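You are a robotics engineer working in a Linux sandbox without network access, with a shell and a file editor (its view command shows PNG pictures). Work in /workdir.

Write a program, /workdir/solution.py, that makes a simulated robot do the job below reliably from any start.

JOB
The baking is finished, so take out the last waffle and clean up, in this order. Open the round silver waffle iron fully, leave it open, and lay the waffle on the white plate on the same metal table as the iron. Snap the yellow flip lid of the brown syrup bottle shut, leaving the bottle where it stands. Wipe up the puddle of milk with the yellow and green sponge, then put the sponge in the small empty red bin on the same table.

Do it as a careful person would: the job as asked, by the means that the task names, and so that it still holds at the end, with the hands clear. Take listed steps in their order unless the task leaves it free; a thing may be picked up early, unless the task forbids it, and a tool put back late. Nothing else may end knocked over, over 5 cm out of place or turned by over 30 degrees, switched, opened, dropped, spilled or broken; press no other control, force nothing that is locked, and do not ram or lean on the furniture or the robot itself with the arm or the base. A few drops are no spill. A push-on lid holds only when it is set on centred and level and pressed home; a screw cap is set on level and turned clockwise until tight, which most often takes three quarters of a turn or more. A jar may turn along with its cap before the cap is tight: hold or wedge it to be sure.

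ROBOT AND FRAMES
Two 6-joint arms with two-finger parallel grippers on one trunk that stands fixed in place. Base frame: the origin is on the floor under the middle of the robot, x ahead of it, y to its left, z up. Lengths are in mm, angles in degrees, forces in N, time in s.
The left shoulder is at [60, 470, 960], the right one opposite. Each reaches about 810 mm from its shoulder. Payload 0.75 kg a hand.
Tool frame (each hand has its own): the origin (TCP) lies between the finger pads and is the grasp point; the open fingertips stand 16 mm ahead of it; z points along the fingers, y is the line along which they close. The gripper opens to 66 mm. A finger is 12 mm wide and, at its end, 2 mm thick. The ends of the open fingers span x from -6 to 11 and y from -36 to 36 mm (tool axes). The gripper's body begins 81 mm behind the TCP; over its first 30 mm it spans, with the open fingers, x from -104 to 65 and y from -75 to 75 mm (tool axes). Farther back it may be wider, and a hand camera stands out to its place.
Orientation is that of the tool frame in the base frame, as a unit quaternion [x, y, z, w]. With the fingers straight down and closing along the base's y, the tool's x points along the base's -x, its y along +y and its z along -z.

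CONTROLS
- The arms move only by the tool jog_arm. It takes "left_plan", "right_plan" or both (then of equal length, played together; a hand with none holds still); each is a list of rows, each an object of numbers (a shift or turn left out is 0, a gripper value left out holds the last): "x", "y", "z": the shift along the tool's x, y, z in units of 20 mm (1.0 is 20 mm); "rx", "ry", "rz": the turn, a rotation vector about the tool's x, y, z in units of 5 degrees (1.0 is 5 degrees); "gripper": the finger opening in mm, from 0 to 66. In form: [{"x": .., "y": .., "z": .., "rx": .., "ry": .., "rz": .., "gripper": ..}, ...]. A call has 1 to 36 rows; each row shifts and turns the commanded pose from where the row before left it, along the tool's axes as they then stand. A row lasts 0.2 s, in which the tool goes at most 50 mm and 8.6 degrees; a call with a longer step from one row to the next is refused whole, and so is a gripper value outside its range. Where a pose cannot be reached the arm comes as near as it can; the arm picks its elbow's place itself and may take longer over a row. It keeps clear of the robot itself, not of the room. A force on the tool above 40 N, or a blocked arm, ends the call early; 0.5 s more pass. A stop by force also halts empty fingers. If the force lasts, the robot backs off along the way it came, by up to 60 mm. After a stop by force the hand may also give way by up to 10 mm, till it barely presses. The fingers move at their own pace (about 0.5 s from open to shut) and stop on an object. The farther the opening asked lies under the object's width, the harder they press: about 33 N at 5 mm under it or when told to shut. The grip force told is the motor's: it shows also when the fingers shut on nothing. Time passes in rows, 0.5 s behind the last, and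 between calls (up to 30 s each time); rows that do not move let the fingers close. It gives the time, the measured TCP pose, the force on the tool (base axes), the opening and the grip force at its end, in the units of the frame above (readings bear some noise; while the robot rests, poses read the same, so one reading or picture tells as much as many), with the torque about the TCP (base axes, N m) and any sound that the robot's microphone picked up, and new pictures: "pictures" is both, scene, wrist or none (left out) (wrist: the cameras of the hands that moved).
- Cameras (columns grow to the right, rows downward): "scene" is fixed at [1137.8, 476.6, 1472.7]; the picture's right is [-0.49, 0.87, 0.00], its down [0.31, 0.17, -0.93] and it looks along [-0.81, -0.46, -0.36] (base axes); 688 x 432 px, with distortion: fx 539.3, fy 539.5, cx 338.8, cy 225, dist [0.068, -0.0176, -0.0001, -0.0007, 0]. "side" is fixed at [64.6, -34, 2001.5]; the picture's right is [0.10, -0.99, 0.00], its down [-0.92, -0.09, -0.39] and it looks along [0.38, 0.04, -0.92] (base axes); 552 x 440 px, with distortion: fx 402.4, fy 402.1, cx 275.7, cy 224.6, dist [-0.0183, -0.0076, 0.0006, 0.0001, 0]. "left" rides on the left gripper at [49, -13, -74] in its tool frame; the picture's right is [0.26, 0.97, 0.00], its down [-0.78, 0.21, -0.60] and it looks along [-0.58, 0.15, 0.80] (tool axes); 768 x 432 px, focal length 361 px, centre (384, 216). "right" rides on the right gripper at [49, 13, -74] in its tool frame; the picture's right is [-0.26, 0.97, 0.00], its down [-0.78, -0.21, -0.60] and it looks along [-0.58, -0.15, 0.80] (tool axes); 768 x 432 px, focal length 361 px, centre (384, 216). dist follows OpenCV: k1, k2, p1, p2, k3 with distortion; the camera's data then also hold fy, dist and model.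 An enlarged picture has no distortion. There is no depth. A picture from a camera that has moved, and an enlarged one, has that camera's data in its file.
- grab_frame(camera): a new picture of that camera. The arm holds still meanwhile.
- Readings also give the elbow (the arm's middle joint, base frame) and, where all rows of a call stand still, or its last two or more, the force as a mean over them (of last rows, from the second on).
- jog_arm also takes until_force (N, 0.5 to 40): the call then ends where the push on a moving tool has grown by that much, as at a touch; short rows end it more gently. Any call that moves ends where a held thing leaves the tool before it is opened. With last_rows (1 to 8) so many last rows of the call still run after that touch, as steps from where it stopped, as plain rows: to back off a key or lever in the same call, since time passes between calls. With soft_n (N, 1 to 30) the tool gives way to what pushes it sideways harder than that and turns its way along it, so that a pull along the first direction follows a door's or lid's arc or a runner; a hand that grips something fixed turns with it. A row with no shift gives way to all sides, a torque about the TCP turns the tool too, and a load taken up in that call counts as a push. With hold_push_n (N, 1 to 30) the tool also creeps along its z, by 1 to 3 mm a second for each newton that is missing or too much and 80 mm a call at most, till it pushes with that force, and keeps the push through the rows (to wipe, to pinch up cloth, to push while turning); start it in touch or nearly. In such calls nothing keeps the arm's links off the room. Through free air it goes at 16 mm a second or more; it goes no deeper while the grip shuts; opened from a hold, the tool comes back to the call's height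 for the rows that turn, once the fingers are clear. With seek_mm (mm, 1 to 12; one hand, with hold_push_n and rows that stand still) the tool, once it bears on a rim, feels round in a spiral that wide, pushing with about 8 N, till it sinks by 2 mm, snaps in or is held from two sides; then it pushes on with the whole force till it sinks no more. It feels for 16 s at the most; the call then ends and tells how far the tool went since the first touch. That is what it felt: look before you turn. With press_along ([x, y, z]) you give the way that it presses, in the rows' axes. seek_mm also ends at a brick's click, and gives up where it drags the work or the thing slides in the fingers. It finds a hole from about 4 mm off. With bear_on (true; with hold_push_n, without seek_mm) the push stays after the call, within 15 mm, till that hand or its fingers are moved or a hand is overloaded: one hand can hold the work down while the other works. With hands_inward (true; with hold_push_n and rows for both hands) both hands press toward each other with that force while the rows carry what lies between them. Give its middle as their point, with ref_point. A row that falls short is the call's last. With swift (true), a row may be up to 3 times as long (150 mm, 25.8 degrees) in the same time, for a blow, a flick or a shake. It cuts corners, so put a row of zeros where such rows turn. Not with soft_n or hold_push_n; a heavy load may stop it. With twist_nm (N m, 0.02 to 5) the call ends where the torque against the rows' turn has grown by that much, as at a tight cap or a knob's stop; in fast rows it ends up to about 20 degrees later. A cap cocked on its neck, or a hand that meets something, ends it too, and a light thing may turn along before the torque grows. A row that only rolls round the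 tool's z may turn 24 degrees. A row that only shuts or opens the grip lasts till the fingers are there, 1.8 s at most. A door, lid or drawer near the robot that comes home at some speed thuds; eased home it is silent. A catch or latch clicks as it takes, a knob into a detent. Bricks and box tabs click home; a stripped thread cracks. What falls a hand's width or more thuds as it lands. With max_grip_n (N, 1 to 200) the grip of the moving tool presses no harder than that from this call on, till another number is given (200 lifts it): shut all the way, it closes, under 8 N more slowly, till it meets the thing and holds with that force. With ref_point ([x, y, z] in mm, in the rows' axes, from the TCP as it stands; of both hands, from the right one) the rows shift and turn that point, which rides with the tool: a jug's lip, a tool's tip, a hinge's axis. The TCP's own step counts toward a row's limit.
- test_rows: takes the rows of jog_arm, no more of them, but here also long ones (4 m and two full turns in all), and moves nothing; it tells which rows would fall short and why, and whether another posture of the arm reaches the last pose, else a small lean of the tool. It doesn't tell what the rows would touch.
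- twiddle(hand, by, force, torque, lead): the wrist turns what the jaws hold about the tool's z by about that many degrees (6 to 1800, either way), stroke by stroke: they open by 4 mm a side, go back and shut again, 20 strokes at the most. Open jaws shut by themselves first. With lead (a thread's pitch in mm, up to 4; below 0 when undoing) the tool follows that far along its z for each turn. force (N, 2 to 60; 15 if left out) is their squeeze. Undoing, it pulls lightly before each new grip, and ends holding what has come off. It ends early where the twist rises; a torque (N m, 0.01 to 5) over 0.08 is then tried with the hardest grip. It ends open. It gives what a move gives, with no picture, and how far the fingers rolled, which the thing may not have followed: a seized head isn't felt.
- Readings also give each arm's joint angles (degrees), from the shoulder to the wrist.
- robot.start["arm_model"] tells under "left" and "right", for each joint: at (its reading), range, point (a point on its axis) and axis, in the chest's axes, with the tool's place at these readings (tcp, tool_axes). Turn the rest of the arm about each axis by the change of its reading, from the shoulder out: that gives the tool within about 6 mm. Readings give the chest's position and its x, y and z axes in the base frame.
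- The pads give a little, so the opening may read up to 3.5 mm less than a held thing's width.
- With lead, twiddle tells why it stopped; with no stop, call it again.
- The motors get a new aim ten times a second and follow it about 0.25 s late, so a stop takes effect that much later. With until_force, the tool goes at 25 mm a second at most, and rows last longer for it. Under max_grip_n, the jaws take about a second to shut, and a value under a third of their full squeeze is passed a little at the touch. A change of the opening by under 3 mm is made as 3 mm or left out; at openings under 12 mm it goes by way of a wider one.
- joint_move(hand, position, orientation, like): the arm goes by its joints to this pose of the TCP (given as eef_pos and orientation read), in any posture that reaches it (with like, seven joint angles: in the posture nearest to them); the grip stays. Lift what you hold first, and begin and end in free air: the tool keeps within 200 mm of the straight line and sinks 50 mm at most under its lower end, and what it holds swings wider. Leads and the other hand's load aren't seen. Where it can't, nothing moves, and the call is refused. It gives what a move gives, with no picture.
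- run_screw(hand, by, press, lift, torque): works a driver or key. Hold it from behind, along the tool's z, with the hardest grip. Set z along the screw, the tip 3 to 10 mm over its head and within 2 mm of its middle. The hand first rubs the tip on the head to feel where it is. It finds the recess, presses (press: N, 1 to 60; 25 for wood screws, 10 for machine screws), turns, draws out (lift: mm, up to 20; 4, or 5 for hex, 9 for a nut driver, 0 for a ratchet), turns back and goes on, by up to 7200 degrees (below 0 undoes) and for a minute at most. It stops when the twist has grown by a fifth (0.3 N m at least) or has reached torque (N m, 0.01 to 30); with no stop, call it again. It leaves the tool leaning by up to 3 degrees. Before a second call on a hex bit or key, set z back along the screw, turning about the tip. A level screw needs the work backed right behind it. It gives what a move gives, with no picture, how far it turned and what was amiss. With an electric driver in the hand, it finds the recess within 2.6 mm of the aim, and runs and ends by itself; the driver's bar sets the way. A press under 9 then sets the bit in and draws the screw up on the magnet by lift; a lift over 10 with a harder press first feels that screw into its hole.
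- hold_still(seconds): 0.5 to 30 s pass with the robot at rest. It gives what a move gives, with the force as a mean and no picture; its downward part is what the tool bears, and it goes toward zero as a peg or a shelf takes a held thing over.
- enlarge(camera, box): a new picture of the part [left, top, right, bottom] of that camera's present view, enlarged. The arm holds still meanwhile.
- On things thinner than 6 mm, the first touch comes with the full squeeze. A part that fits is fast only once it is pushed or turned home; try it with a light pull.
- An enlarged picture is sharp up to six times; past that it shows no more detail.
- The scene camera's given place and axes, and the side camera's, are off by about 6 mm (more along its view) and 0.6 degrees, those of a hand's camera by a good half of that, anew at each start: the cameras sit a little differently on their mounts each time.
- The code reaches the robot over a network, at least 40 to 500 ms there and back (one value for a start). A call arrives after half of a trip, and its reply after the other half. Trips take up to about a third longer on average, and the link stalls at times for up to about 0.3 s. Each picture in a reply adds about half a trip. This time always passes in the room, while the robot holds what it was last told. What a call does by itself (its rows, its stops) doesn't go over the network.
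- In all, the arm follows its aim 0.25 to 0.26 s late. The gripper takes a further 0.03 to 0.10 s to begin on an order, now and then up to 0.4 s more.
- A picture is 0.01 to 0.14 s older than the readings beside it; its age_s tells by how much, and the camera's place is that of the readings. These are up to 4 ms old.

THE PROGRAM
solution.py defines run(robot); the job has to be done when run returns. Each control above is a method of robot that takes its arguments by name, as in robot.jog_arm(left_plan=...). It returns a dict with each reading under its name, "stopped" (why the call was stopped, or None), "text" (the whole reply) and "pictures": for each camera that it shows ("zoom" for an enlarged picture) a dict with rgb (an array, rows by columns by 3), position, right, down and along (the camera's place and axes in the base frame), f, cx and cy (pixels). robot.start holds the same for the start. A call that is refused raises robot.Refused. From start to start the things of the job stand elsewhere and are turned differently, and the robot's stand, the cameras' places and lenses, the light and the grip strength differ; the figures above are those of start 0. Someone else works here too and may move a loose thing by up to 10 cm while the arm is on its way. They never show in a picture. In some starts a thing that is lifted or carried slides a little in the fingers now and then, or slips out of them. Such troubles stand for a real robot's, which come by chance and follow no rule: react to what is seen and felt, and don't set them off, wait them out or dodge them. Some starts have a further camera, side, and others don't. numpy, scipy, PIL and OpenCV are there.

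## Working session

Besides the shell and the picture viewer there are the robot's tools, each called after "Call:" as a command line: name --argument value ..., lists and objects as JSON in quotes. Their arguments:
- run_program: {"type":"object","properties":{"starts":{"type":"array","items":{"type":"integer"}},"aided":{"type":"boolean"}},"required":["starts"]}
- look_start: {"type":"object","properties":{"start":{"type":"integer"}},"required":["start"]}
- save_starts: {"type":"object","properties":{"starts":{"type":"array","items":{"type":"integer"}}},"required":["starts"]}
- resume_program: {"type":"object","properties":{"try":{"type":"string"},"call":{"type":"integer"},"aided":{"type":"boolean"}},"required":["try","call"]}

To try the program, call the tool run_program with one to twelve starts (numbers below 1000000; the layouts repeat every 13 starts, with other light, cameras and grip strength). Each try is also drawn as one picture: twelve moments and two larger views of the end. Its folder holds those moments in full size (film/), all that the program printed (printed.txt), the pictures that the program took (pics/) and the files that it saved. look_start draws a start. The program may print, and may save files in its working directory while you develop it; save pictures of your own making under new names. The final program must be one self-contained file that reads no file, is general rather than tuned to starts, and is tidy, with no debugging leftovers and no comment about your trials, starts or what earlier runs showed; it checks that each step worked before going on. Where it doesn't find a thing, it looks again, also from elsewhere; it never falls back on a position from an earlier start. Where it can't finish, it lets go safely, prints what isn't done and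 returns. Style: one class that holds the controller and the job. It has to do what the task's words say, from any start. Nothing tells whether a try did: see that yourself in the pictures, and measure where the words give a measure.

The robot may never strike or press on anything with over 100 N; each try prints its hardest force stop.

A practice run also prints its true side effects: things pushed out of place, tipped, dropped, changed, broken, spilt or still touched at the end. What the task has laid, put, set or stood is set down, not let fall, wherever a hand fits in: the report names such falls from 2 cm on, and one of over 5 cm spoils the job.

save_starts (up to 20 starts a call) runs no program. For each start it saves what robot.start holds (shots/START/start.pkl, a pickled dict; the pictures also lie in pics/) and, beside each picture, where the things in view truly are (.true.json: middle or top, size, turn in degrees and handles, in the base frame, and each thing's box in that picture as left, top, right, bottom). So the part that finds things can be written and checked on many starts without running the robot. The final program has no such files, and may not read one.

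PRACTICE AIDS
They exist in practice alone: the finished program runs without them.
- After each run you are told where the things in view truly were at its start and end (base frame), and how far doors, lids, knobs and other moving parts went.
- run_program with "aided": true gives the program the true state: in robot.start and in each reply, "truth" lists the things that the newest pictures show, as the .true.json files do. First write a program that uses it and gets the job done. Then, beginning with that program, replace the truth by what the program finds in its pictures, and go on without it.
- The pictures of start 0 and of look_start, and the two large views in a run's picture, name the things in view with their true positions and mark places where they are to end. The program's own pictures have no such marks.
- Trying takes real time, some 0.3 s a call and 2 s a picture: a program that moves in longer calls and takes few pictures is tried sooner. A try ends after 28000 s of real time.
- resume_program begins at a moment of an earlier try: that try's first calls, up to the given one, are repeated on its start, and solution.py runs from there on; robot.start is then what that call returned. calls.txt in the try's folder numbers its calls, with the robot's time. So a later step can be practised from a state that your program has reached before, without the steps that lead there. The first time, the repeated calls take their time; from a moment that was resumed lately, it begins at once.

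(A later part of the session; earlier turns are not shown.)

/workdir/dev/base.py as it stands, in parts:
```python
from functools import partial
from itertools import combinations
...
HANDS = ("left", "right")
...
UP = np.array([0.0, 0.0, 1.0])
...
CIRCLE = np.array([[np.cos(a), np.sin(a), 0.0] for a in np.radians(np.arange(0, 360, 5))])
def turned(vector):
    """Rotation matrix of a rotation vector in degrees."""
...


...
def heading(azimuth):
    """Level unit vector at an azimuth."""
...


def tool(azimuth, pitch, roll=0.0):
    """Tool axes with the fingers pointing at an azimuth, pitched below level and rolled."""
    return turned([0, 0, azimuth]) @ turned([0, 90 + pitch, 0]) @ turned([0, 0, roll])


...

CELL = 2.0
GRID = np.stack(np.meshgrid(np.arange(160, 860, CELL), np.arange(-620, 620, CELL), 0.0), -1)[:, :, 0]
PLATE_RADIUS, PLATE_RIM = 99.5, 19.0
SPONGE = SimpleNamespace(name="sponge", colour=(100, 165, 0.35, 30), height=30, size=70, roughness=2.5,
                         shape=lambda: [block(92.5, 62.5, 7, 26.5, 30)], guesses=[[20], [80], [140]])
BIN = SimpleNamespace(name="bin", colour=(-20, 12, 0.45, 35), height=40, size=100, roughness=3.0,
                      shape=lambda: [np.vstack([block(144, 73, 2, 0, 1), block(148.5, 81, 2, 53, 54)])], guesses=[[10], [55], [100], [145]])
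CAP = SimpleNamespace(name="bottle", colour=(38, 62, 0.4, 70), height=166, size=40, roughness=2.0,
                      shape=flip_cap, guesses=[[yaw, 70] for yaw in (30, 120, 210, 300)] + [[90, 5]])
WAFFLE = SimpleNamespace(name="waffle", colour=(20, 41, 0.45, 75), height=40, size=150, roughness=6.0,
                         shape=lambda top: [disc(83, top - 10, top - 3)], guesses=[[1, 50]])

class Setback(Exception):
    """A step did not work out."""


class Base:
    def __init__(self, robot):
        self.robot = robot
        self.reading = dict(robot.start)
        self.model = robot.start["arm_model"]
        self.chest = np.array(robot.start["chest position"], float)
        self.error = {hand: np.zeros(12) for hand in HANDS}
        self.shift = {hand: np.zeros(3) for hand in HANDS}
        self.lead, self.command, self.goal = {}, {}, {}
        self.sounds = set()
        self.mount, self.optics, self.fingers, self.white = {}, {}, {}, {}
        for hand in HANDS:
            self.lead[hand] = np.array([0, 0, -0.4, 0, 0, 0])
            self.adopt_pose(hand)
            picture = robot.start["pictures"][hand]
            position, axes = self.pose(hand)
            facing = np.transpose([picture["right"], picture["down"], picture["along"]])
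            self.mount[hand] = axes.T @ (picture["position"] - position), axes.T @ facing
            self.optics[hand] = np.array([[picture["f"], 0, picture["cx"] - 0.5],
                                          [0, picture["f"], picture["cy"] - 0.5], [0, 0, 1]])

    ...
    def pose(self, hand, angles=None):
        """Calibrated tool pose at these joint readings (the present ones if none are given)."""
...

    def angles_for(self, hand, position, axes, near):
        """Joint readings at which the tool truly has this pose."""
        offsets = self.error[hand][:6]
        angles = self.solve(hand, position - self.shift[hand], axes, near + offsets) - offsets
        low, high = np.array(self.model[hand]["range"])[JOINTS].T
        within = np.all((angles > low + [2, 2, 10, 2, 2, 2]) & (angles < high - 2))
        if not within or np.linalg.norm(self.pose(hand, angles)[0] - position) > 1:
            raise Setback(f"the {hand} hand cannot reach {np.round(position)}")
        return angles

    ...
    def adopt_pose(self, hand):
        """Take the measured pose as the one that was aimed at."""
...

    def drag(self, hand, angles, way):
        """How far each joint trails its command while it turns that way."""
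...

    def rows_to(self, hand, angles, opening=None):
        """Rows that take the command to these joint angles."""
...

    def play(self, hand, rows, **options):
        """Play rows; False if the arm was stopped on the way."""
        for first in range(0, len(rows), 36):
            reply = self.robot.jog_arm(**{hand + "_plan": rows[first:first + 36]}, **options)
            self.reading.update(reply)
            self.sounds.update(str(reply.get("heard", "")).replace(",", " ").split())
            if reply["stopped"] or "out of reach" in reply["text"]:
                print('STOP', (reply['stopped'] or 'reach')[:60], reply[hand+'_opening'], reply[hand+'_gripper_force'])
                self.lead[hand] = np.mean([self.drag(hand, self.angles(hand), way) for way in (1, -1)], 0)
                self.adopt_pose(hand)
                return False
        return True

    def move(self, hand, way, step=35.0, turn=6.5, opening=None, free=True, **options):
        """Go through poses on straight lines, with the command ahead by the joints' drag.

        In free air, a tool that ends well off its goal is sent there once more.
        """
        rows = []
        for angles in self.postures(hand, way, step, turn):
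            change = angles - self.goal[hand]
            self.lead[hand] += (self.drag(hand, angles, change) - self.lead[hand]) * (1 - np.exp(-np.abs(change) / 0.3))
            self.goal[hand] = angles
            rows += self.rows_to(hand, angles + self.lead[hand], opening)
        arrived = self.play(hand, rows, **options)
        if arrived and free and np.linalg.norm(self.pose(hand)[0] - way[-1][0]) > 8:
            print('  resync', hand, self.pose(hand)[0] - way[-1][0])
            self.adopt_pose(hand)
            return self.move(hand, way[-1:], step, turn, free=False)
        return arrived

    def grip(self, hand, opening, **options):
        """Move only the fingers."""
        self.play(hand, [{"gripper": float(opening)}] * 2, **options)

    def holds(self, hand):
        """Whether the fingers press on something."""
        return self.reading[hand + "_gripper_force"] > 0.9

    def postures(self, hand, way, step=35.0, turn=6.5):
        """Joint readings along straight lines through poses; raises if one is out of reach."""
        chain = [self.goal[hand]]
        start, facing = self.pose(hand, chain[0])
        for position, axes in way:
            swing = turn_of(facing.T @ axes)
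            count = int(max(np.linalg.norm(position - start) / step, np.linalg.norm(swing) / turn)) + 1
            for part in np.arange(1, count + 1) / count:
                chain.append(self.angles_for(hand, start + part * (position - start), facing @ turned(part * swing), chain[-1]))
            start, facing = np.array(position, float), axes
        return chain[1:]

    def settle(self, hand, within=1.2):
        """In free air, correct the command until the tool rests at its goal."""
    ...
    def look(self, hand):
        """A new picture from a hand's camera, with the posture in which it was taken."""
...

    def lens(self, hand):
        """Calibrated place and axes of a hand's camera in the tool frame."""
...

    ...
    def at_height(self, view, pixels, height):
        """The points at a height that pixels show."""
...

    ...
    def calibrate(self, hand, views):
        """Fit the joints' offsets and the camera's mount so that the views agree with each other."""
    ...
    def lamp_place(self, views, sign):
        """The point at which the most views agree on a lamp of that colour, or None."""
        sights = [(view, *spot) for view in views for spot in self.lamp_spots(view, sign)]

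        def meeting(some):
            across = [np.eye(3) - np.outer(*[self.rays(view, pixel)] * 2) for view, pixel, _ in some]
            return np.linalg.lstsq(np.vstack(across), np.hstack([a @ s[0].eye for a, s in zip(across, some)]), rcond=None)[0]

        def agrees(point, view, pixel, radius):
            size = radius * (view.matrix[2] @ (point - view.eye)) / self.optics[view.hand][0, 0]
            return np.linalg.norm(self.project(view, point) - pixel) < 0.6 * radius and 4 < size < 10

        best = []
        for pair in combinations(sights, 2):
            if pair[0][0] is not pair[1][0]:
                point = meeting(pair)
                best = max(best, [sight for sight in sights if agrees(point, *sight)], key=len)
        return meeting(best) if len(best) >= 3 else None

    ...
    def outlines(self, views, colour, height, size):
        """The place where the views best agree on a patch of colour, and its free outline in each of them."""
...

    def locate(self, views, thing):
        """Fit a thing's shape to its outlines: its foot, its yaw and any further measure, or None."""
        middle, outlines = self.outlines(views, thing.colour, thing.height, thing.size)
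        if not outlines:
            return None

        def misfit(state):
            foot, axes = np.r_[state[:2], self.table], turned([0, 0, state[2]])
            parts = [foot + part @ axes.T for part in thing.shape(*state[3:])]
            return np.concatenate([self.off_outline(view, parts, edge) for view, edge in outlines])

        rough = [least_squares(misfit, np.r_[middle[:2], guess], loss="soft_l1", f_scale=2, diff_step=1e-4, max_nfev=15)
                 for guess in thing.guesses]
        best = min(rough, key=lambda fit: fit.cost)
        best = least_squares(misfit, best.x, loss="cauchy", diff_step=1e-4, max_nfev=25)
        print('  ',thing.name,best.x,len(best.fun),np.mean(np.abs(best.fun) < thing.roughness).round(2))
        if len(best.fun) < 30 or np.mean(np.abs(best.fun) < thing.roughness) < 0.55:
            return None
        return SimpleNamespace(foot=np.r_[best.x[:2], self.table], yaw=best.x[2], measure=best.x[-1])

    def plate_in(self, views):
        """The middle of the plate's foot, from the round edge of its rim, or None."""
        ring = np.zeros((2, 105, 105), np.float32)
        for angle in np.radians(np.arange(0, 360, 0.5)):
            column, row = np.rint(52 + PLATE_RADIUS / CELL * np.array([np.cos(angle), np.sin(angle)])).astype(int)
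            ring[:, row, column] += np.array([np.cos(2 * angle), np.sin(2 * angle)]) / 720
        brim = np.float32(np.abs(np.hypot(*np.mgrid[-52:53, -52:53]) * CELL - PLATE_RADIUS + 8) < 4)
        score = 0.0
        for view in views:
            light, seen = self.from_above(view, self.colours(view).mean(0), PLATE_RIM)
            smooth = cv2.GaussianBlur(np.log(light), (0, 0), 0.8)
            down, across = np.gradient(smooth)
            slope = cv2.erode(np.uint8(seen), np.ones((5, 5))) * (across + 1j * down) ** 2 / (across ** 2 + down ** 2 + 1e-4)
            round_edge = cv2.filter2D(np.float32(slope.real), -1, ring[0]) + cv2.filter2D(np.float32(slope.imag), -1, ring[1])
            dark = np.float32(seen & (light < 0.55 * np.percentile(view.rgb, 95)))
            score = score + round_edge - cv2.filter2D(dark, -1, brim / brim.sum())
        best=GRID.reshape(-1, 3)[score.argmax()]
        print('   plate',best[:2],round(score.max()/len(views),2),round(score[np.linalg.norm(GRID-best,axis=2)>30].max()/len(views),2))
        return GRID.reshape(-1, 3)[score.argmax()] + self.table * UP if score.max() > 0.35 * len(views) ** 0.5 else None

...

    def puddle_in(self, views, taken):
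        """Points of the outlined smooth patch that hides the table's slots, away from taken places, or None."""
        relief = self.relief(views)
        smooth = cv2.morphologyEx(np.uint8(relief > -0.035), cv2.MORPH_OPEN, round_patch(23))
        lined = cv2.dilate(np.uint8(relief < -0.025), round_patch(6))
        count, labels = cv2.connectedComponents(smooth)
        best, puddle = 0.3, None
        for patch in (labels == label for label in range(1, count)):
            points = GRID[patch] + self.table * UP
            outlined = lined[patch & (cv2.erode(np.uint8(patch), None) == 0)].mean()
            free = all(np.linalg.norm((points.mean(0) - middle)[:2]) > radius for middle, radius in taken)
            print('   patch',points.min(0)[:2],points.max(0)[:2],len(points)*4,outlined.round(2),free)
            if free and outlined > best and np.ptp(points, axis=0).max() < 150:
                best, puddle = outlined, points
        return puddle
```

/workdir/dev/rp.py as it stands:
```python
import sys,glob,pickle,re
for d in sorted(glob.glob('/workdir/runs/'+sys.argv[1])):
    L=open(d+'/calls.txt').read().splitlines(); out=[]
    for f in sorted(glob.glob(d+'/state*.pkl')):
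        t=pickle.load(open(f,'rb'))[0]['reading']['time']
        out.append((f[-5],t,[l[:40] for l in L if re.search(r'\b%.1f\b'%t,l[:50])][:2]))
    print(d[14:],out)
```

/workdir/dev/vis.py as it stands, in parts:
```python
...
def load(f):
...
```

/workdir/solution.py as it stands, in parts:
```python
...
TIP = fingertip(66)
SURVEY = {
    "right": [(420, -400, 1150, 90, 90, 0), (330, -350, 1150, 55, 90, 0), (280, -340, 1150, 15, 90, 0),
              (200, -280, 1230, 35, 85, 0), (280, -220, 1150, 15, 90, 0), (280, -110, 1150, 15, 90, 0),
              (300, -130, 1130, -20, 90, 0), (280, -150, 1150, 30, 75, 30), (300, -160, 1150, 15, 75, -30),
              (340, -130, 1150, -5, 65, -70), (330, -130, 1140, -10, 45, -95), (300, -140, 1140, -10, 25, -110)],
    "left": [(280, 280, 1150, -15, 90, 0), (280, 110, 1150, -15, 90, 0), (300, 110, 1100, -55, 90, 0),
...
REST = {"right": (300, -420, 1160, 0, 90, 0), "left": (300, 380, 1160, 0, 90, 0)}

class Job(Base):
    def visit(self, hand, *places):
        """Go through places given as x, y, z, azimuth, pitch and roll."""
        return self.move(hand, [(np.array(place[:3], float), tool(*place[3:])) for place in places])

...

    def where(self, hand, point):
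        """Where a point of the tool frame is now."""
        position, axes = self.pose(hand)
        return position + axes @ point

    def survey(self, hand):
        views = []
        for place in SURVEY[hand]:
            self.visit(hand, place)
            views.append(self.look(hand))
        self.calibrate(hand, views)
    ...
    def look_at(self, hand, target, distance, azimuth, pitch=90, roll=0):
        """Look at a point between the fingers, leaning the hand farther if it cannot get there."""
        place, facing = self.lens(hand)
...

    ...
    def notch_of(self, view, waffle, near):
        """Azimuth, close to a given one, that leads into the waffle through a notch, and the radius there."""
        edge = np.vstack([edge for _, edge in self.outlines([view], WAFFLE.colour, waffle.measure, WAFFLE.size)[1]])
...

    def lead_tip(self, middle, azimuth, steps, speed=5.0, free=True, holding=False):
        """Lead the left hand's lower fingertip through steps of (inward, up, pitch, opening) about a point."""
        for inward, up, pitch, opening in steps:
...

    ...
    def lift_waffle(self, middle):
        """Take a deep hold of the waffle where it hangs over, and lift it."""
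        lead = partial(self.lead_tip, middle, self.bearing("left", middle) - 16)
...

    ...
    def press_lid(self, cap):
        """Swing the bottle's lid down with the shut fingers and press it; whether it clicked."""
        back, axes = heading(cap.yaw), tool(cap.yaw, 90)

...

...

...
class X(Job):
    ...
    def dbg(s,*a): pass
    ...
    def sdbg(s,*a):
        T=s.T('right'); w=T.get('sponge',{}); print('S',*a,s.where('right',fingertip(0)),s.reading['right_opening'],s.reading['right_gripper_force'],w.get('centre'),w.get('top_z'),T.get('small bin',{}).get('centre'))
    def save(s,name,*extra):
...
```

```bash
cd /workdir/dev && cp job.py job_old.py && cat > job.py <<'E'


class Job(Base):
    # ------------------------------------------------------------------- looking

    def look_at(self, hand, target, distance, azimuth, pitch=90, roll=0):
        """Look at a point between the fingers, leaning the hand farther if it cannot get there."""
        place, facing = self.lens(hand)
        sight = place + distance * facing @ [0.0, -0.2, 0.98]
        for lean in range(0, 40, 6):
            axes = tool(azimuth, pitch - lean, roll)
            way = [(target - axes @ sight, axes)]
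            if self.can_follow(hand, way):
                self.move(hand, way)
                break
        return self.look(hand)

    def tour(self, hand, places):
        """Views from places high above the table."""
        self.rise(hand)
        views = []
        for place in places:
            self.visit(hand, place)
            views.append(self.look(hand))
        return views

    def find(self, hand, name, finder, height, stations):
        """Look closely where a thing was last seen; if it is not there, search the table for it."""
        for _ in range(3):
            if self.seen.get(name):
                target = self.seen[name].foot + height * UP
                self.seen[name] = finder([self.look_at(hand, target, *station) for station in stations])
                if self.seen[name] and apart(self.seen[name].foot, target) < 40:
                    return self.seen[name]
            if not self.seen.get(name):
                self.seen[name] = finder(self.tour(hand, SURVEY[hand][:5]))
        raise Setback(f"the {name} was not found")

    def iron_in(self, views):
        """The shut iron's hinge, middle and yaw, from the two lamps on its lid, or None."""
        red, green = self.lamp_place(views, 1), self.lamp_place(views, -1)
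        if red is None or green is None or abs(np.linalg.norm(red - green) - 36.5) > 4:
            return None
        yaw = azimuth_of(red - green) - 90
        hinge = (red + green) / 2 + 182.5 * heading(yaw) - 38.3 * UP
        return SimpleNamespace(hinge=hinge, yaw=yaw, foot=hinge - 116 * heading(yaw) - 56 * UP)

    def look_around(self):
        """Calibrate both arms on views of the table, and find the things on it."""
        irons = {}
        for hand in HANDS:
            views = self.tour(hand, SURVEY[hand])
            self.calibrate(hand, views)
            irons[hand] = self.iron_in(views)
            if not irons[hand]:
                raise Setback("the waffle iron was not found")
            self.park("left")
        self.iron = irons["right"]
        self.table = self.iron.foot[2]
        self.shift["left"] += self.iron.foot - irons["left"].foot
        self.seen = {thing.name: self.locate(thing, views[:9]) for thing in (CAP, SPONGE, BIN)}
        self.puddle = self.puddle_in(views[:5])
        self.keep('A',views)

    # ------------------------------------------------------------ iron and waffle

    def open_iron(self, again):
        """Lift the lid by its handle with one finger until it leans back on its stop."""
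        if again:
            self.iron = self.iron_in(self.tour("right", SURVEY["right"][4:])) or self.iron
        iron, tip = self.iron, fingertip(66)

        def under_handle(angle, radius):
            arm = radius * (np.sin(np.radians(angle)) * UP - np.cos(np.radians(angle)) * heading(iron.yaw))
            axes = tool(iron.yaw + np.interp(angle, [30, 80], [5, 32]), np.interp(angle, [0, 45, 100], [10, 25, 15]), -90)
            return iron.hinge + arm + 22 * heading(iron.yaw + 90), axes

        before, axes = under_handle(0, 285)
        self.reach("right", tip, [(before + 190 * UP - 20 * heading(iron.yaw), axes), (before, axes)])
        self.settle("right")
        self.reach("right", tip, [under_handle(0, 250)], step=8, free=False)
        extra = 0.0
        for angle in (6, 14, 26, 38, 50, 62, 74, 84, 93, 102):
            self.reach("right", tip, [under_handle(angle, 251 + extra)], step=14, free=False)
            arm = self.where("right", tip) - iron.hinge
            extra = np.clip(extra + 0.6 * (251 - np.hypot(arm @ heading(iron.yaw), arm[2])), -6, 6)
        end, axes = under_handle(102, 251)
        self.reach("right", tip, [(end + 30 * UP - 8 * heading(iron.yaw), axes),
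                                  (end + 45 * UP - 100 * heading(iron.yaw + 30), axes)], step=15)
        self.park("right")

    def lead_tip(self, middle, azimuth, steps, **options):
        """Lead the left hand's lower fingertip through steps of (inward, up, pitch, opening) about a point."""
        for inward, up, pitch, opening in steps:
            way = [(middle + inward * heading(azimuth) + up * UP, tool(azimuth, pitch, -90))]
            self.reach("left", fingertip(opening), way, **{"step": 5, "turn": 2.5, "opening": opening, **options})
            self.wdbg(middle,azimuth,inward,up)

    def notch_of(self, view, waffle, near):
        """Azimuth, close to a given one, that leads into the waffle through a notch, and the radius there."""
        edge = np.vstack([edge for _, edge in self.outlines([view], WAFFLE.colour, waffle.measure, WAFFLE.size)[1]])
        inward = waffle.foot - self.at_height(view, edge, self.table + waffle.measure - 5)
        radii = np.hypot(inward[:, 0], inward[:, 1])
        aside = (azimuth_of(inward.T) - near + 180) % 360 - 180
        best = np.argmin(np.where(np.abs(aside) < 20, radii, np.inf))
        return near + aside[best], radii[best]

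    def draw_over_rim(self, middle, azimuth, radius):
        """Pinch the waffle's edge and draw it out over the iron's rim; gives where its middle is then."""
        lead = partial(self.lead_tip, middle, azimuth)
        lead([(-radius - 8, 60, 42, 40), (-radius - 8, 24, 55, 40)], step=25)
        self.settle("left")
        lead([(-radius - 4, -2, 55, 40), (-66, -3, 55, 40), (-56, -2, 42, 40), (-56, -2, 42, 29), (-56, -2, 42, 19)], free=False)
        self.grasp("left", "waffle", 4.5, 4)
        lead([(-58, 16, 42, 4.5), (-80, 24, 44, 4.5), (-136, 24, 48, 4.5)])
        self.release("left", 18)
        lead([(-139, 17, 50, 38), (-146, 9, 50, 66)], free=False)
        return middle - 67 * heading(azimuth)

    def lift_waffle(self, middle):
        """Take a deep hold of the waffle where it hangs over, and lift it."""
        lead = partial(self.lead_tip, middle, self.bearing("left", middle) - 16)
        lead([(-93, -8, 42, 66), (-59, -8, 42, 66)])
        lead([(-58, -1, 42, 48), (-57, 7, 42, 32), (-57, 12, 42, 19)], free=False)
        self.grasp("left", "waffle", 6.5, 6)
        lead([(-52, 60, 42, 6.5), (-44, 138, 42, 6.5)], step=10)

    def lay_waffle(self, plate):
        """Set the waffle's far edge on the plate, lower the rest and draw the finger out from under it."""
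        lead = partial(self.lead_tip, plate, self.bearing("left", plate) - 18)
        lead([(2, 170, 42, 6.5), (2, 125, 42, 6.5), (-18, 95, 42, 6.5), (-42, 60, 42, 6.5), (-53, 30, 42, 6.5), (-53, 19, 42, 6.5)], step=9)
        self.release("left", 18)
        lead([(-57, 14, 45, 34), (-70, 15, 55, 34), (-84, 20, 62, 34), (-98, 29, 62, 34), (-115, 70, 55, 34)], free=False)
        lead([(-120, 150, 60, 66)], step=25)

    def serve_waffle(self, again):
        self.visit("left", (280, 130, 1150, -20, 90, 0))
        plate = self.plate_in([self.look("left")])
        V = [self.look_at("left", self.iron.foot + 56 * UP, *station) for station in ((300, -60, 75, -10), (230, -55, 60, -70))]
        waffle = self.locate(WAFFLE, V)
        self.keep('W',V,plate)
        if not waffle or abs(waffle.measure - 54) > 4 or apart(waffle.foot, self.iron.foot) > 16:
            self.keep('F',[self.look_at("left", (self.iron.foot+plate.foot)/2, *s) for s in ((380,-60,75,-10),(380,-90,85,0),(380,-10,85,0))]); print('WAFFLE LOST'); self.park('left'); return
        middle = waffle.foot + 40 * UP
        self.lift_waffle(self.draw_over_rim(middle, *self.notch_of(V[1], waffle, self.bearing("left", middle))))
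        self.lay_waffle(plate.foot)
        V = [self.look_at("left", plate.foot, *station) for station in ((330, -70, 80), (330, -15, 85))]
        waffle, plate = self.locate(WAFFLE, V), self.plate_in(V)
        self.keep('L',V)
        self.park("left")

    # -------------------------------------------------------------------- bottle

    def press_lid(self, cap):
        """Swing the bottle's lid down with the shut fingers and press it; whether it clicked."""
        back, axes, tip = heading(cap.yaw), tool((cap.yaw + 60) % 180 - 60, 90), fingertip(0)
        angle = max(cap.measure, 15)

        def on_lid(angle):
            swing = turned(angle * np.cross(UP, back))
            return cap.foot + (19 + min(angle / 8, 5)) * back + 167 * UP + swing @ (7.3 * UP - 28 * back)

        behind = on_lid(angle + 20) + 14 * back
        self.reach("right", tip, [(behind + 70 * UP, axes), (behind, axes)], opening=0, step=20)
        self.settle("right")
        self.sounds = ""
        self.reach("right", tip, [(on_lid(part), axes) for part in np.linspace(angle, 14, 5)], step=4, free=False)
        for depth in (0, 5, 10, 16, 23):
            if "click" not in self.sounds:
                self.reach("right", tip, [(on_lid(0) - depth * UP, axes)], step=3, free=False)
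        self.reach("right", tip, [(on_lid(0) + 15 * UP, axes)], step=4, free=False)
        self.reach("right", tip, [(on_lid(0) + 80 * UP, axes)], opening=66)
        return "click" in self.sounds

    def shut_bottle(self, again):
        find = partial(self.find, "right", CAP.name, partial(self.locate, CAP), CAP.height)
        clicked = self.press_lid(find([(200, 10, 80), (170, 70, 88)]))
        if find([(170, 70, 88), (200, 10, 80)]).measure > (12 if clicked else 0):
            raise Setback("the bottle's lid did not snap shut")

    # -------------------------------------------------------------------- sponge

    def hold_sponge_at(self, places, azimuth, pitch=65, **options):
        """Move the right hand so that the held sponge's foot goes through places."""
        way = [(place - 10 * heading(azimuth) + 14 * UP, tool(azimuth, pitch)) for place in places]
        self.reach("right", fingertip(0), way, **options); self.sdbg('at',places[-1])

    def take_sponge(self):
        """Grasp the sponge across its width, one finger first since the fingers barely span it."""
        sponge = self.find("right", SPONGE.name, partial(self.locate, SPONGE), SPONGE.height, [(280, 40, 85)])
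        self.hold_sponge_at([sponge.foot + 75 * UP - 55 * heading(along(sponge.yaw))], along(sponge.yaw), opening=66, step=20)
        before, sponge = sponge, self.locate(SPONGE, [self.look("right")])
        if not sponge or apart(sponge.foot, before.foot) > 12:
            raise Setback("the sponge has moved")
        azimuth = along(before.yaw) + (sponge.yaw - before.yaw + 90) % 180 - 90
        axes = tool(azimuth, 65)
        side = np.sign(axes[:, 1] @ (sponge.foot - self.iron.foot))
        leaning, tip = turned(-18 * side * heading(azimuth)) @ axes, fingertip(66 * side)

        def beside(outward, height):
            return sponge.foot - 10 * heading(azimuth) + outward * side * axes[:, 1] + height * UP

        self.reach("right", tip, [(beside(38, 44), leaning)], step=15, turn=4)
        self.settle("right"); self.sdbg('above')
        self.reach("right", tip, [(beside(38, 21), leaning), (beside(30, 19), leaning), (beside(27, 14), axes)], step=4, turn=3, free=False); self.sdbg('down')
        self.grasp("right", "sponge", 24, 10); self.sdbg('grip')
        self.hold_sponge_at([sponge.foot + 22 * UP], azimuth, step=6)
        if self.reading["right_opening"] < 27:
            raise Setback("the sponge hangs askew in the fingers")
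        return sponge.foot, azimuth

    def surroundings(self):
        """Points along the feet of the bin, the bottle and the iron."""
        tub = self.seen[BIN.name]
        walls = CIRCLE / np.abs(CIRCLE).max(1, keepdims=True) * [73, 38, 0] @ turned([0, 0, tub.yaw]).T
        return np.vstack([tub.foot + walls, self.seen[CAP.name].foot + 38 * CIRCLE, self.iron.foot + 110 * CIRCLE])

    def carry_sponge(self, place, azimuth):
        """Carry the sponge to above a place, no higher than it has to be."""
        position, axes = self.pose("right")
        way = np.linspace(position, place, 20)[:, None]
        height = 22 if np.linalg.norm((way - self.surroundings())[..., :2], axis=2).min() > 50 else 72
        self.move("right", [(np.r_[position[:2], self.table + 29 + height], axes)], step=10)
        self.hold_sponge_at([place + height * UP], azimuth, step=15, turn=5)

    def strokes(self, azimuth):
        """A loop of places for the sponge that covers the puddle and keeps off the things around it."""
        axes = turned([0, 0, azimuth])
        puddle, around = self.puddle @ axes, self.surroundings() @ axes
        middle = (puddle.min(0) + puddle.max(0)) / 2
        swing = np.maximum(np.ptp(puddle, axis=0) / 2 - [20, 8, 0], [16, 16, 0])
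        shares = np.array([[a, b, 0] for a in np.linspace(0, 1, 11) for b in np.linspace(0, 1, 21)])
        loop = []
        for corner in swing * [[-1, 0, 0], [-1, 1, 0], [1, 1, 0], [1, 0, 0], [1, -1, 0], [-1, -1, 0]]:
            clear = [spot for spot in middle + corner * shares if not np.all(np.abs(around - spot)[:, :2] < [46, 29], 1).any()]
            loop.append(axes @ min(clear or [middle], key=partial(apart, middle + corner)))
        return loop

    def wipe_up(self, again):
        if self.puddle is None:
            self.puddle = self.puddle_in(self.tour("right", SURVEY["right"][:7]))
        if self.puddle is None:
            raise Setback("the puddle was not found")
        self.find("right", BIN.name, partial(self.locate, BIN), BIN.height, [(320, 10, 85)])
        self.keep('S')
        home, yaw = self.take_sponge()
        azimuth = self.iron.yaw + 90
        loop = self.strokes(azimuth)
        start = (loop[0] + loop[1]) / 2
        self.carry_sponge(start, azimuth)
        places = [start] + loop[1:] + [loop[0], loop[3]] + loop[4:] + loop[::-1] + [start]
        self.hold_sponge_at(np.array(places) - (9 if again else 6) * UP, azimuth, step=7, free=False)
        self.carry_sponge(home, yaw)
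        self.let_go("right")
        V = [self.look_at("right", self.puddle.mean(0), *station) for station in ((330, 85, 88), (330, 35, 88), (340, -10, 88))]
        self.keep('D',V,self.puddle,None)

    def bin_sponge(self, again):
        tub = self.find("right", BIN.name, partial(self.locate, BIN), BIN.height, [(300, 0, 88), (300, 60, 88)])
        self.take_sponge()
        azimuth, floor = along(tub.yaw), tub.foot + 4 * UP
        self.carry_sponge(tub.foot, azimuth)
        self.hold_sponge_at([floor + 62 * UP], azimuth, step=6)
        self.settle("right"); self.keep('H',[self.look('right')])
        for height, pitch in ((48, 84), (32, 98)):
            self.hold_sponge_at([floor + height * UP], azimuth, pitch, step=5, turn=3, free=False)
        self.release("right", 44); self.sdbg(44)
        for height, opening in ((33, 55), (38, 60), (45, 66)):
            self.hold_sponge_at([floor + height * UP], azimuth, 98, step=3, free=False)
            self.release("right", opening); self.sdbg(opening)
        self.hold_sponge_at([floor + 130 * UP], azimuth, 90, step=15)
        V = [self.look_at("right", tub.foot + 30 * UP, *station) for station in ((280, 70, 90), (280, 0, 90))]
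        self.keep('E',V)

    # ------------------------------------------------------------------- the job

    def work(self):
        """Take the steps in their order, trying each anew after a setback."""
        steps = [("looking around", lambda again: self.look_around()), ("opening the waffle iron", self.open_iron),
                 ("laying the waffle on the plate", self.serve_waffle), ("shutting the bottle", self.shut_bottle),
                 ("wiping up the milk", self.wipe_up), ("putting the sponge in the bin", self.bin_sponge)][self.first:]
        setbacks = 0
        while steps and setbacks < 5:
            try:
                steps[0][1](setbacks > 0)
                steps, setbacks = steps[1:], 0
            except (Setback, self.robot.Refused) as trouble:
                print(f"Setback in {steps[0][0]}: {trouble}")
                setbacks += 1
                for hand in HANDS:
                    with suppress(Setback, self.robot.Refused):
                        self.let_go(hand)
        for hand in HANDS:
            with suppress(Setback, self.robot.Refused):
                self.park(hand)
        if steps:
            print("Not done: " + ", ".join(name for name, _ in steps))
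E
python3 - <<'E'
s=open('base.py').read()
s=s.replace("from functools","from contextlib import suppress\nfrom functools")
old=open('job_old.py').read()
survey=old[old.index("SURVEY = {"):old.index("class Job")]
s=s.replace('''def tool(azimuth''','''def azimuth_of(vector):
    """Azimuth of a vector."""
    return np.degrees(np.arctan2(vector[1], vector[0]))


def along(yaw):
    """Of the two azimuths along a thing's length, the one that suits the right hand."""
    return (yaw + 60) % 180 - 60


def apart(one, other):
    """Level distance between two points."""
    return np.linalg.norm((one - other)[:2])


def fingertip(opening):
    """The tip, in the tool frame, of the finger on the tool's y side."""
    return np.array([2.0, opening / 2, 16.0])


def tool(azimuth''')
s=s.replace("\n\nclass Setback",survey.rstrip()+"\n\n\nclass Setback")
a=s.index("    def play(self"); b=s.index("    def postures(")
s=s[:a]+'''    def play(self, hand, rows, **options):
        """Play rows; False if they were cut short only because the grip slackened."""
        for first in range(0, len(rows), 36):
            reply = self.robot.jog_arm(**{hand + "_plan": rows[first:first + 36]}, **options)
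            self.reading.update(reply)
            self.sounds += str(reply.get("heard", ""))
            if reply["stopped"] or "out of reach" in reply["text"]:
                print('STOP', (reply['stopped'] or 'reach')[:70], reply[hand+'_opening'], reply[hand+'_gripper_force'],reply.get('heard',''),reply['time'])
                self.lead[hand] = np.mean([self.drag(hand, self.angles(hand), way) for way in (1, -1)], 0)
                self.adopt_pose(hand)
                if "left the tool" in reply["text"]:
                    return False
                raise Setback(f"the {hand} arm was stopped")
        return True

    def move(self, hand, way, step=35.0, turn=6.5, opening=None, free=True):
        """Go through poses on straight lines, with the command ahead by the joints' drag.

        A held thing is checked on the way. In free air, a tool that ends well off its goal is sent there again.
        """
        for _ in range(10):
            rows = []
            for angles in self.postures(hand, way, step, turn):
                change = angles - self.goal[hand]
                self.lead[hand] += (self.drag(hand, angles, change) - self.lead[hand]) * (1 - np.exp(-np.abs(change) / 0.3))
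                self.goal[hand] = angles
                rows += self.rows_to(hand, angles + self.lead[hand], opening)
            arrived = self.play(hand, rows)
            self.check_hold(hand)
            if arrived:
                break
        else:
            raise Setback(f"the {hand} arm does not get on")
        if free and np.linalg.norm(self.pose(hand)[0] - way[-1][0]) > 9:
            print('  resync', hand, self.pose(hand)[0] - way[-1][0])
            self.adopt_pose(hand)
            self.move(hand, way[-1:], step, turn, opening, free=False)

    def reach(self, hand, point, way, **options):
        """Move so that a point of the tool frame goes through the way's positions."""
        self.move(hand, [(position - axes @ point, axes) for position, axes in way], **options)

    def visit(self, hand, place):
        """Go to a place given as x, y, z, azimuth, pitch and roll."""
        self.move(hand, [(np.array(place[:3], float), tool(*place[3:]))])

    def rise(self, hand):
        """Go straight up until the hand is above the things on the table."""
        position, axes = self.pose(hand)
        if position[2] < CLEAR_HEIGHT - 20:
            above = np.r_[position[:2], CLEAR_HEIGHT]
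            back = heading(self.bearing(hand, position))
            ways = [[(position + 25 * UP, axes), (above - by * back, axes)] for by in (0, 40, 80, 120, 160)]
            self.move(hand, next(filter(partial(self.can_follow, hand), ways), ways[-1]), step=20)

    def park(self, hand):
        """Take a hand out of the way."""
        self.rise(hand)
        self.visit(hand, REST[hand])

    def grasp(self, hand, name, opening, force):
        """Shut the fingers on a thing, to no less than an opening and with no more than a force."""
        self.held[hand] = SimpleNamespace(name=name, opening=opening, pose=self.pose(hand))
        self.play(hand, [{"gripper": opening}] * 2, max_grip_n=force)
        print('  grasp',name,self.reading[hand+'_opening'],self.reading[hand+'_gripper_force'])
        self.check_hold(hand)

    def check_hold(self, hand):
        """Tighten a grip that has gone slack; raises if it finds nothing."""
        held, force = self.held[hand], hand + "_gripper_force"
        if held and self.reading[force] < 1.2:
            self.play(hand, [{"gripper": held.opening}] * 2)
            if self.reading[force] < 1.2:
                self.held[hand] = None
                raise Setback(f"the {held.name} is not in the fingers")

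    def release(self, hand, opening):
        """Open the fingers while the arm stands still."""
        self.held[hand] = None
        self.play(hand, [{"gripper": opening}] * 2)

    def let_go(self, hand):
        """Set what a hand holds back where it was taken, open the fingers and rise."""
        if self.held[hand]:
            position, axes = self.held[hand].pose
            with suppress(Setback):
                self.move(hand, [(np.r_[position[:2], self.pose(hand)[0][2]], axes), (position, axes)], step=8, turn=4, free=False)
        self.release(hand, 66 if hand == "right" else max(20, self.reading["left_opening"]))
        self.rise(hand)
        self.release(hand, 66)

    def can_follow(self, hand, way):
        """Whether a way is in reach without stretching the arm out."""
        try:
            return self.postures(hand, way)[-1][2] > 30
        except Setback:
            return False

'''+s[b:]
s=s.replace('''    def angles_for(self''','''    def where(self, hand, point):
        """Where a point of the tool frame is now."""
        position, axes = self.pose(hand)
        return position + axes @ point

    def bearing(self, hand, point):
        """Azimuth of a point from a hand's shoulder."""
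        return azimuth_of(point - self.chest - self.model[hand]["point"][0])

    def angles_for(self''')
s=s.replace("        self.sounds = set()\n",'''        self.held = dict.fromkeys(HANDS)
        self.sounds = ""
        self.table, self.iron, self.puddle, self.seen = None, None, None, {}
''')
s=s.replace("CELL = 2.0\n","CLEAR_HEIGHT = 1100\nCELL = 2.0\n")
s=s.replace("def locate(self, views, thing)","def locate(self, thing, views)")
s=s.replace('''        return GRID.reshape(-1, 3)[score.argmax()] + self.table * UP if score.max() > 0.35 * len(views) ** 0.5 else None''','''        return SimpleNamespace(foot=best + self.table * UP) if score.max() > 0.35 * len(views) ** 0.5 else None''')
s=s.replace("def puddle_in(self, views, taken)","def puddle_in(self, views)").replace(", away from taken places, or None",", or None").replace("best, puddle = 0.3, None","best, puddle = 0.65, None")
s=s.replace('''            free = all(np.linalg.norm((points.mean(0) - middle)[:2]) > radius for middle, radius in taken)
            print(''','''            free = apart(points.mean(0), self.iron.foot) > 150 and apart(points.mean(0), self.model["right"]["point"][0]) < 540
            if free: print(''')
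open('base.py','w').write(s)
E
cat > dbg.py <<'E'
import pickle,glob
np.set_printoptions(precision=1,suppress=True,linewidth=200)
class X(Job):
    first=0; W=0; S=0
    def T(s,cam='side'):
        return {t['name']:t for t in s.robot.grab_frame(camera=cam).get('truth',[])}
    def wdbg(s,mid,az,*a):
        g=s.reading['left_opening']; t=s.where('left',fingertip(g))-mid; x=[]
        if s.W: T=s.T('left'); w=T.get('waffle',{}); x=w.get('centre'),w.get('top_z'),T.get('waffle iron',{}).get('centre'),T.get('side plate',{}).get('centre')
        print('W',*np.round(a),'r %.0f z %.0f'%(t@heading(az),t[2]),g,s.reading['left_gripper_force'],*x)
    def sdbg(s,*a):
        x=[]
        if s.S: T=s.T('right'); w=T.get('sponge',{}); x=w.get('centre'),w.get('top_z'),T.get('small bin',{}).get('centre')
        print('S',*a,s.where('right',fingertip(0)),s.reading['right_opening'],s.reading['right_gripper_force'],*x)
    def keep(s,name,*extra):
        pickle.dump(({k:v for k,v in vars(s).items() if k!='robot'},*extra),open(f'state{name}{int(s.reading["time"])}.pkl','wb'))
def resumed(robot):
    for f in sorted(glob.glob(f'/workdir/runs/*/state?{int(robot.start["time"])}.pkl'))[::-1]:
        st=pickle.load(open(f,'rb'))
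        if abs(st[0]['reading']['time']-robot.start['time'])<.15 and np.allclose(st[0]['reading']['left_eef_pos']+st[0]['reading']['right_eef_pos'],robot.start['left_eef_pos']+robot.start['right_eef_pos'],atol=1):
            b=X.__new__(X); vars(b).update(st[0]); b.robot=robot; return (b,*st[1:])
    raise Exception('no state %s'%robot.start['time'])
import builtins
LOG=open('log.txt','w')
def print(*a):
    builtins.print(*a,file=LOG,flush=True)
    if str(a[0])[:3] in('Set','Not','WAF','!!!'): builtins.print(*a)
E
cat > full.py <<'E'
def run(robot):
    X(robot).work()
E
sed -i 's/f\[-5\]/f.split("state")[1][:-4]/' rp.py
cat > mk <<'E'
#!/bin/sh
cd /workdir/dev; cat base.py job.py dbg.py ${1:-full}.py > ../solution.py; python3 -m py_compile ../solution.py
E
chmod +x mk; ./mk
```

```text
(no output)
```

Call:
run_program --starts '[100,101,102]'

```text
start 100: the program ran to its end; ended at 408 s after 245 calls; force stops 0; side effects: red bin was pushed out of place; picture: runs/034_start100/film.png
truly, at the start (base frame, mm): waffle iron lid middle [480.0, -100.0, 925.0], turned to -0.0 degrees (shut 0.0, open 100.0); side plate middle [423.0, 150.0, 860.0], turned 163.0 degrees; maple flavour bottle flip lid middle [340.0, -164.0, 1037.0], turned to 70.0 degrees (shut 0.0, open 150.0); sponge middle [370.0, -360.0, 866.0]; red bin top [502.0, -316.0, 854.0], turned -177.0 degrees; maple flavour bottle middle [340.0, -180.0, 933.0], turned 0.0 degrees; small bin middle [502.0, -316.0, 878.0], turned -177.0 degrees
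truly, at the end (base frame, mm): waffle iron lid middle [647.0, -100.0, 1027.0], turned to 100.0 degrees (shut 0.0, open 100.0); waffle middle [420.0, 146.0, 866.0]; side plate middle [424.0, 148.0, 860.0], turned 164.0 degrees; maple flavour bottle flip lid middle [340.0, -180.0, 1021.0], turned to -0.0 degrees (shut 0.0, open 150.0); sponge middle [490.0, -322.0, 882.0]; red bin top [554.0, -303.0, 854.0], turned -178.0 degrees; maple flavour bottle middle [340.0, -180.0, 933.0], turned 0.0 degrees; small bin middle [554.0, -303.0, 878.0], turned -178.0 degrees
truly, parts that move: waffle iron lid turns from 0 (shut) to 100 (open) degrees: -0 at the start, -0 to 100 on the way, 100 at the end; maple flavour bottle flip lid turns from 0 (shut) to 150 (open) degrees: 70 at the start, -0 to 70 on the way, -0 at the end; browning dial turns from 0 (shut) to 240 (open) degrees: 0 at the start, 0 to 0 on the way, 0 at the end

start 101: the program ran to its end; ended at 636 s after 435 calls; force stops 0; side effects: sponge was laid on the spill, not wiped over it; picture: runs/034_start101/film.png
truly, at the start (base frame, mm): waffle iron lid middle [480.0, -150.0, 925.0], turned to -0.0 degrees (shut 0.0, open 100.0); side plate middle [374.0, 98.0, 860.0], turned 3.0 degrees; maple flavour bottle flip lid middle [340.0, -214.0, 1037.0], turned to 70.0 degrees (shut 0.0, open 150.0); sponge middle [360.0, -397.0, 866.0]; red bin top [505.0, -360.0, 854.0], turned -90.0 degrees; maple flavour bottle middle [340.0, -230.0, 933.0], turned 0.0 degrees; small bin middle [505.0, -360.0, 878.0], turned -90.0 degrees; browning dial middle [490.0, -150.0, 954.0], turned to 0.0 degrees (shut 0.0, open 240.0); skewer fork middle [632.0, 624.0, 871.0], turned -91.0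 degrees
truly, at the end (base frame, mm): waffle iron lid middle [647.0, -150.0, 1027.0], turned to 100.0 degrees (shut 0.0, open 100.0); waffle middle [381.0, 88.0, 866.0]; side plate middle [383.0, 83.0, 860.0], turned -4.0 degrees; maple flavour bottle flip lid middle [340.0, -230.0, 1021.0], turned to -0.0 degrees (shut 0.0, open 150.0); sponge middle [366.0, -402.0, 883.0]; red bin top [505.0, -360.0, 854.0], turned -90.0 degrees; maple flavour bottle middle [340.0, -230.0, 933.0], turned 0.0 degrees; small bin middle [505.0, -360.0, 878.0], turned -90.0 degrees; waffle iron middle [485.0, -150.0, 876.0], turned -90.0 degrees
truly, parts that move: waffle iron lid turns from 0 (shut) to 100 (open) degrees: -0 at the start, -0 to 100 on the way, 100 at the end; maple flavour bottle flip lid turns from 0 (shut) to 150 (open) degrees: 70 at the start, -0 to 70 on the way, -0 at the end; browning dial turns from 0 (shut) to 240 (open) degrees: 0 at the start, 0 to 0 on the way, 0 at the end
Setback in laying the waffle on the plate: the waffle is not in the fingers
Setback in wiping up the milk: the sponge hangs askew in the fingers
Setback in wiping up the milk: the sponge was not found
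Setback in wiping up the milk: the sponge was not found
Setback in wiping up the milk: the sponge was not found
Setback in wiping up the milk: the sponge was not found
Not done: wiping up the milk, putting the sponge in the bin

start 102: the program ran to its end; ended at 642 s after 456 calls; force stops 0; side effects: none; picture: runs/034_start102/film.png
truly, at the start (base frame, mm): waffle iron lid middle [480.0, -100.0, 925.0], turned to -0.0 degrees (shut 0.0, open 100.0); side plate middle [416.0, 135.0, 860.0], turned -167.0 degrees; maple flavour bottle flip lid middle [340.0, -164.0, 1037.0], turned to 70.0 degrees (shut 0.0, open 150.0); sponge middle [352.0, -364.0, 866.0]; red bin top [505.0, -310.0, 854.0], turned -90.0 degrees; maple flavour bottle middle [340.0, -180.0, 933.0], turned 0.0 degrees; small bin middle [505.0, -310.0, 878.0], turned -90.0 degrees
truly, at the end (base frame, mm): waffle iron lid middle [654.0, -96.0, 1027.0], turned to 100.0 degrees (shut 0.0, open 100.0); waffle middle [413.0, 131.0, 866.0]; side plate middle [417.0, 132.0, 860.0], turned -167.0 degrees; maple flavour bottle flip lid middle [340.0, -180.0, 1021.0], turned to -0.0 degrees (shut 0.0, open 150.0); sponge middle [352.0, -345.0, 882.0]; red bin top [517.0, -309.0, 854.0], turned -90.0 degrees; maple flavour bottle middle [340.0, -180.0, 933.0], turned 0.0 degrees; small bin middle [517.0, -309.0, 878.0], turned -90.0 degrees
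truly, parts that move: waffle iron lid turns from 0 (shut) to 100 (open) degrees: -0 at the start, -0 to 100 on the way, 100 at the end; maple flavour bottle flip lid turns from 0 (shut) to 150 (open) degrees: 70 at the start, -0 to 70 on the way, -0 at the end; browning dial turns from 0 (shut) to 240 (open) degrees: 0 at the start, 0 to 0 on the way, 0 at the end
Setback in putting the sponge in the bin: the sponge hangs askew in the fingers
Setback in putting the sponge in the bin: the sponge was not found
Setback in putting the sponge in the bin: the sponge was not found
Setback in putting the sponge in the bin: the sponge was not found
Setback in putting the sponge in the bin: the sponge was not found
Not done: putting the sponge in the bin
```

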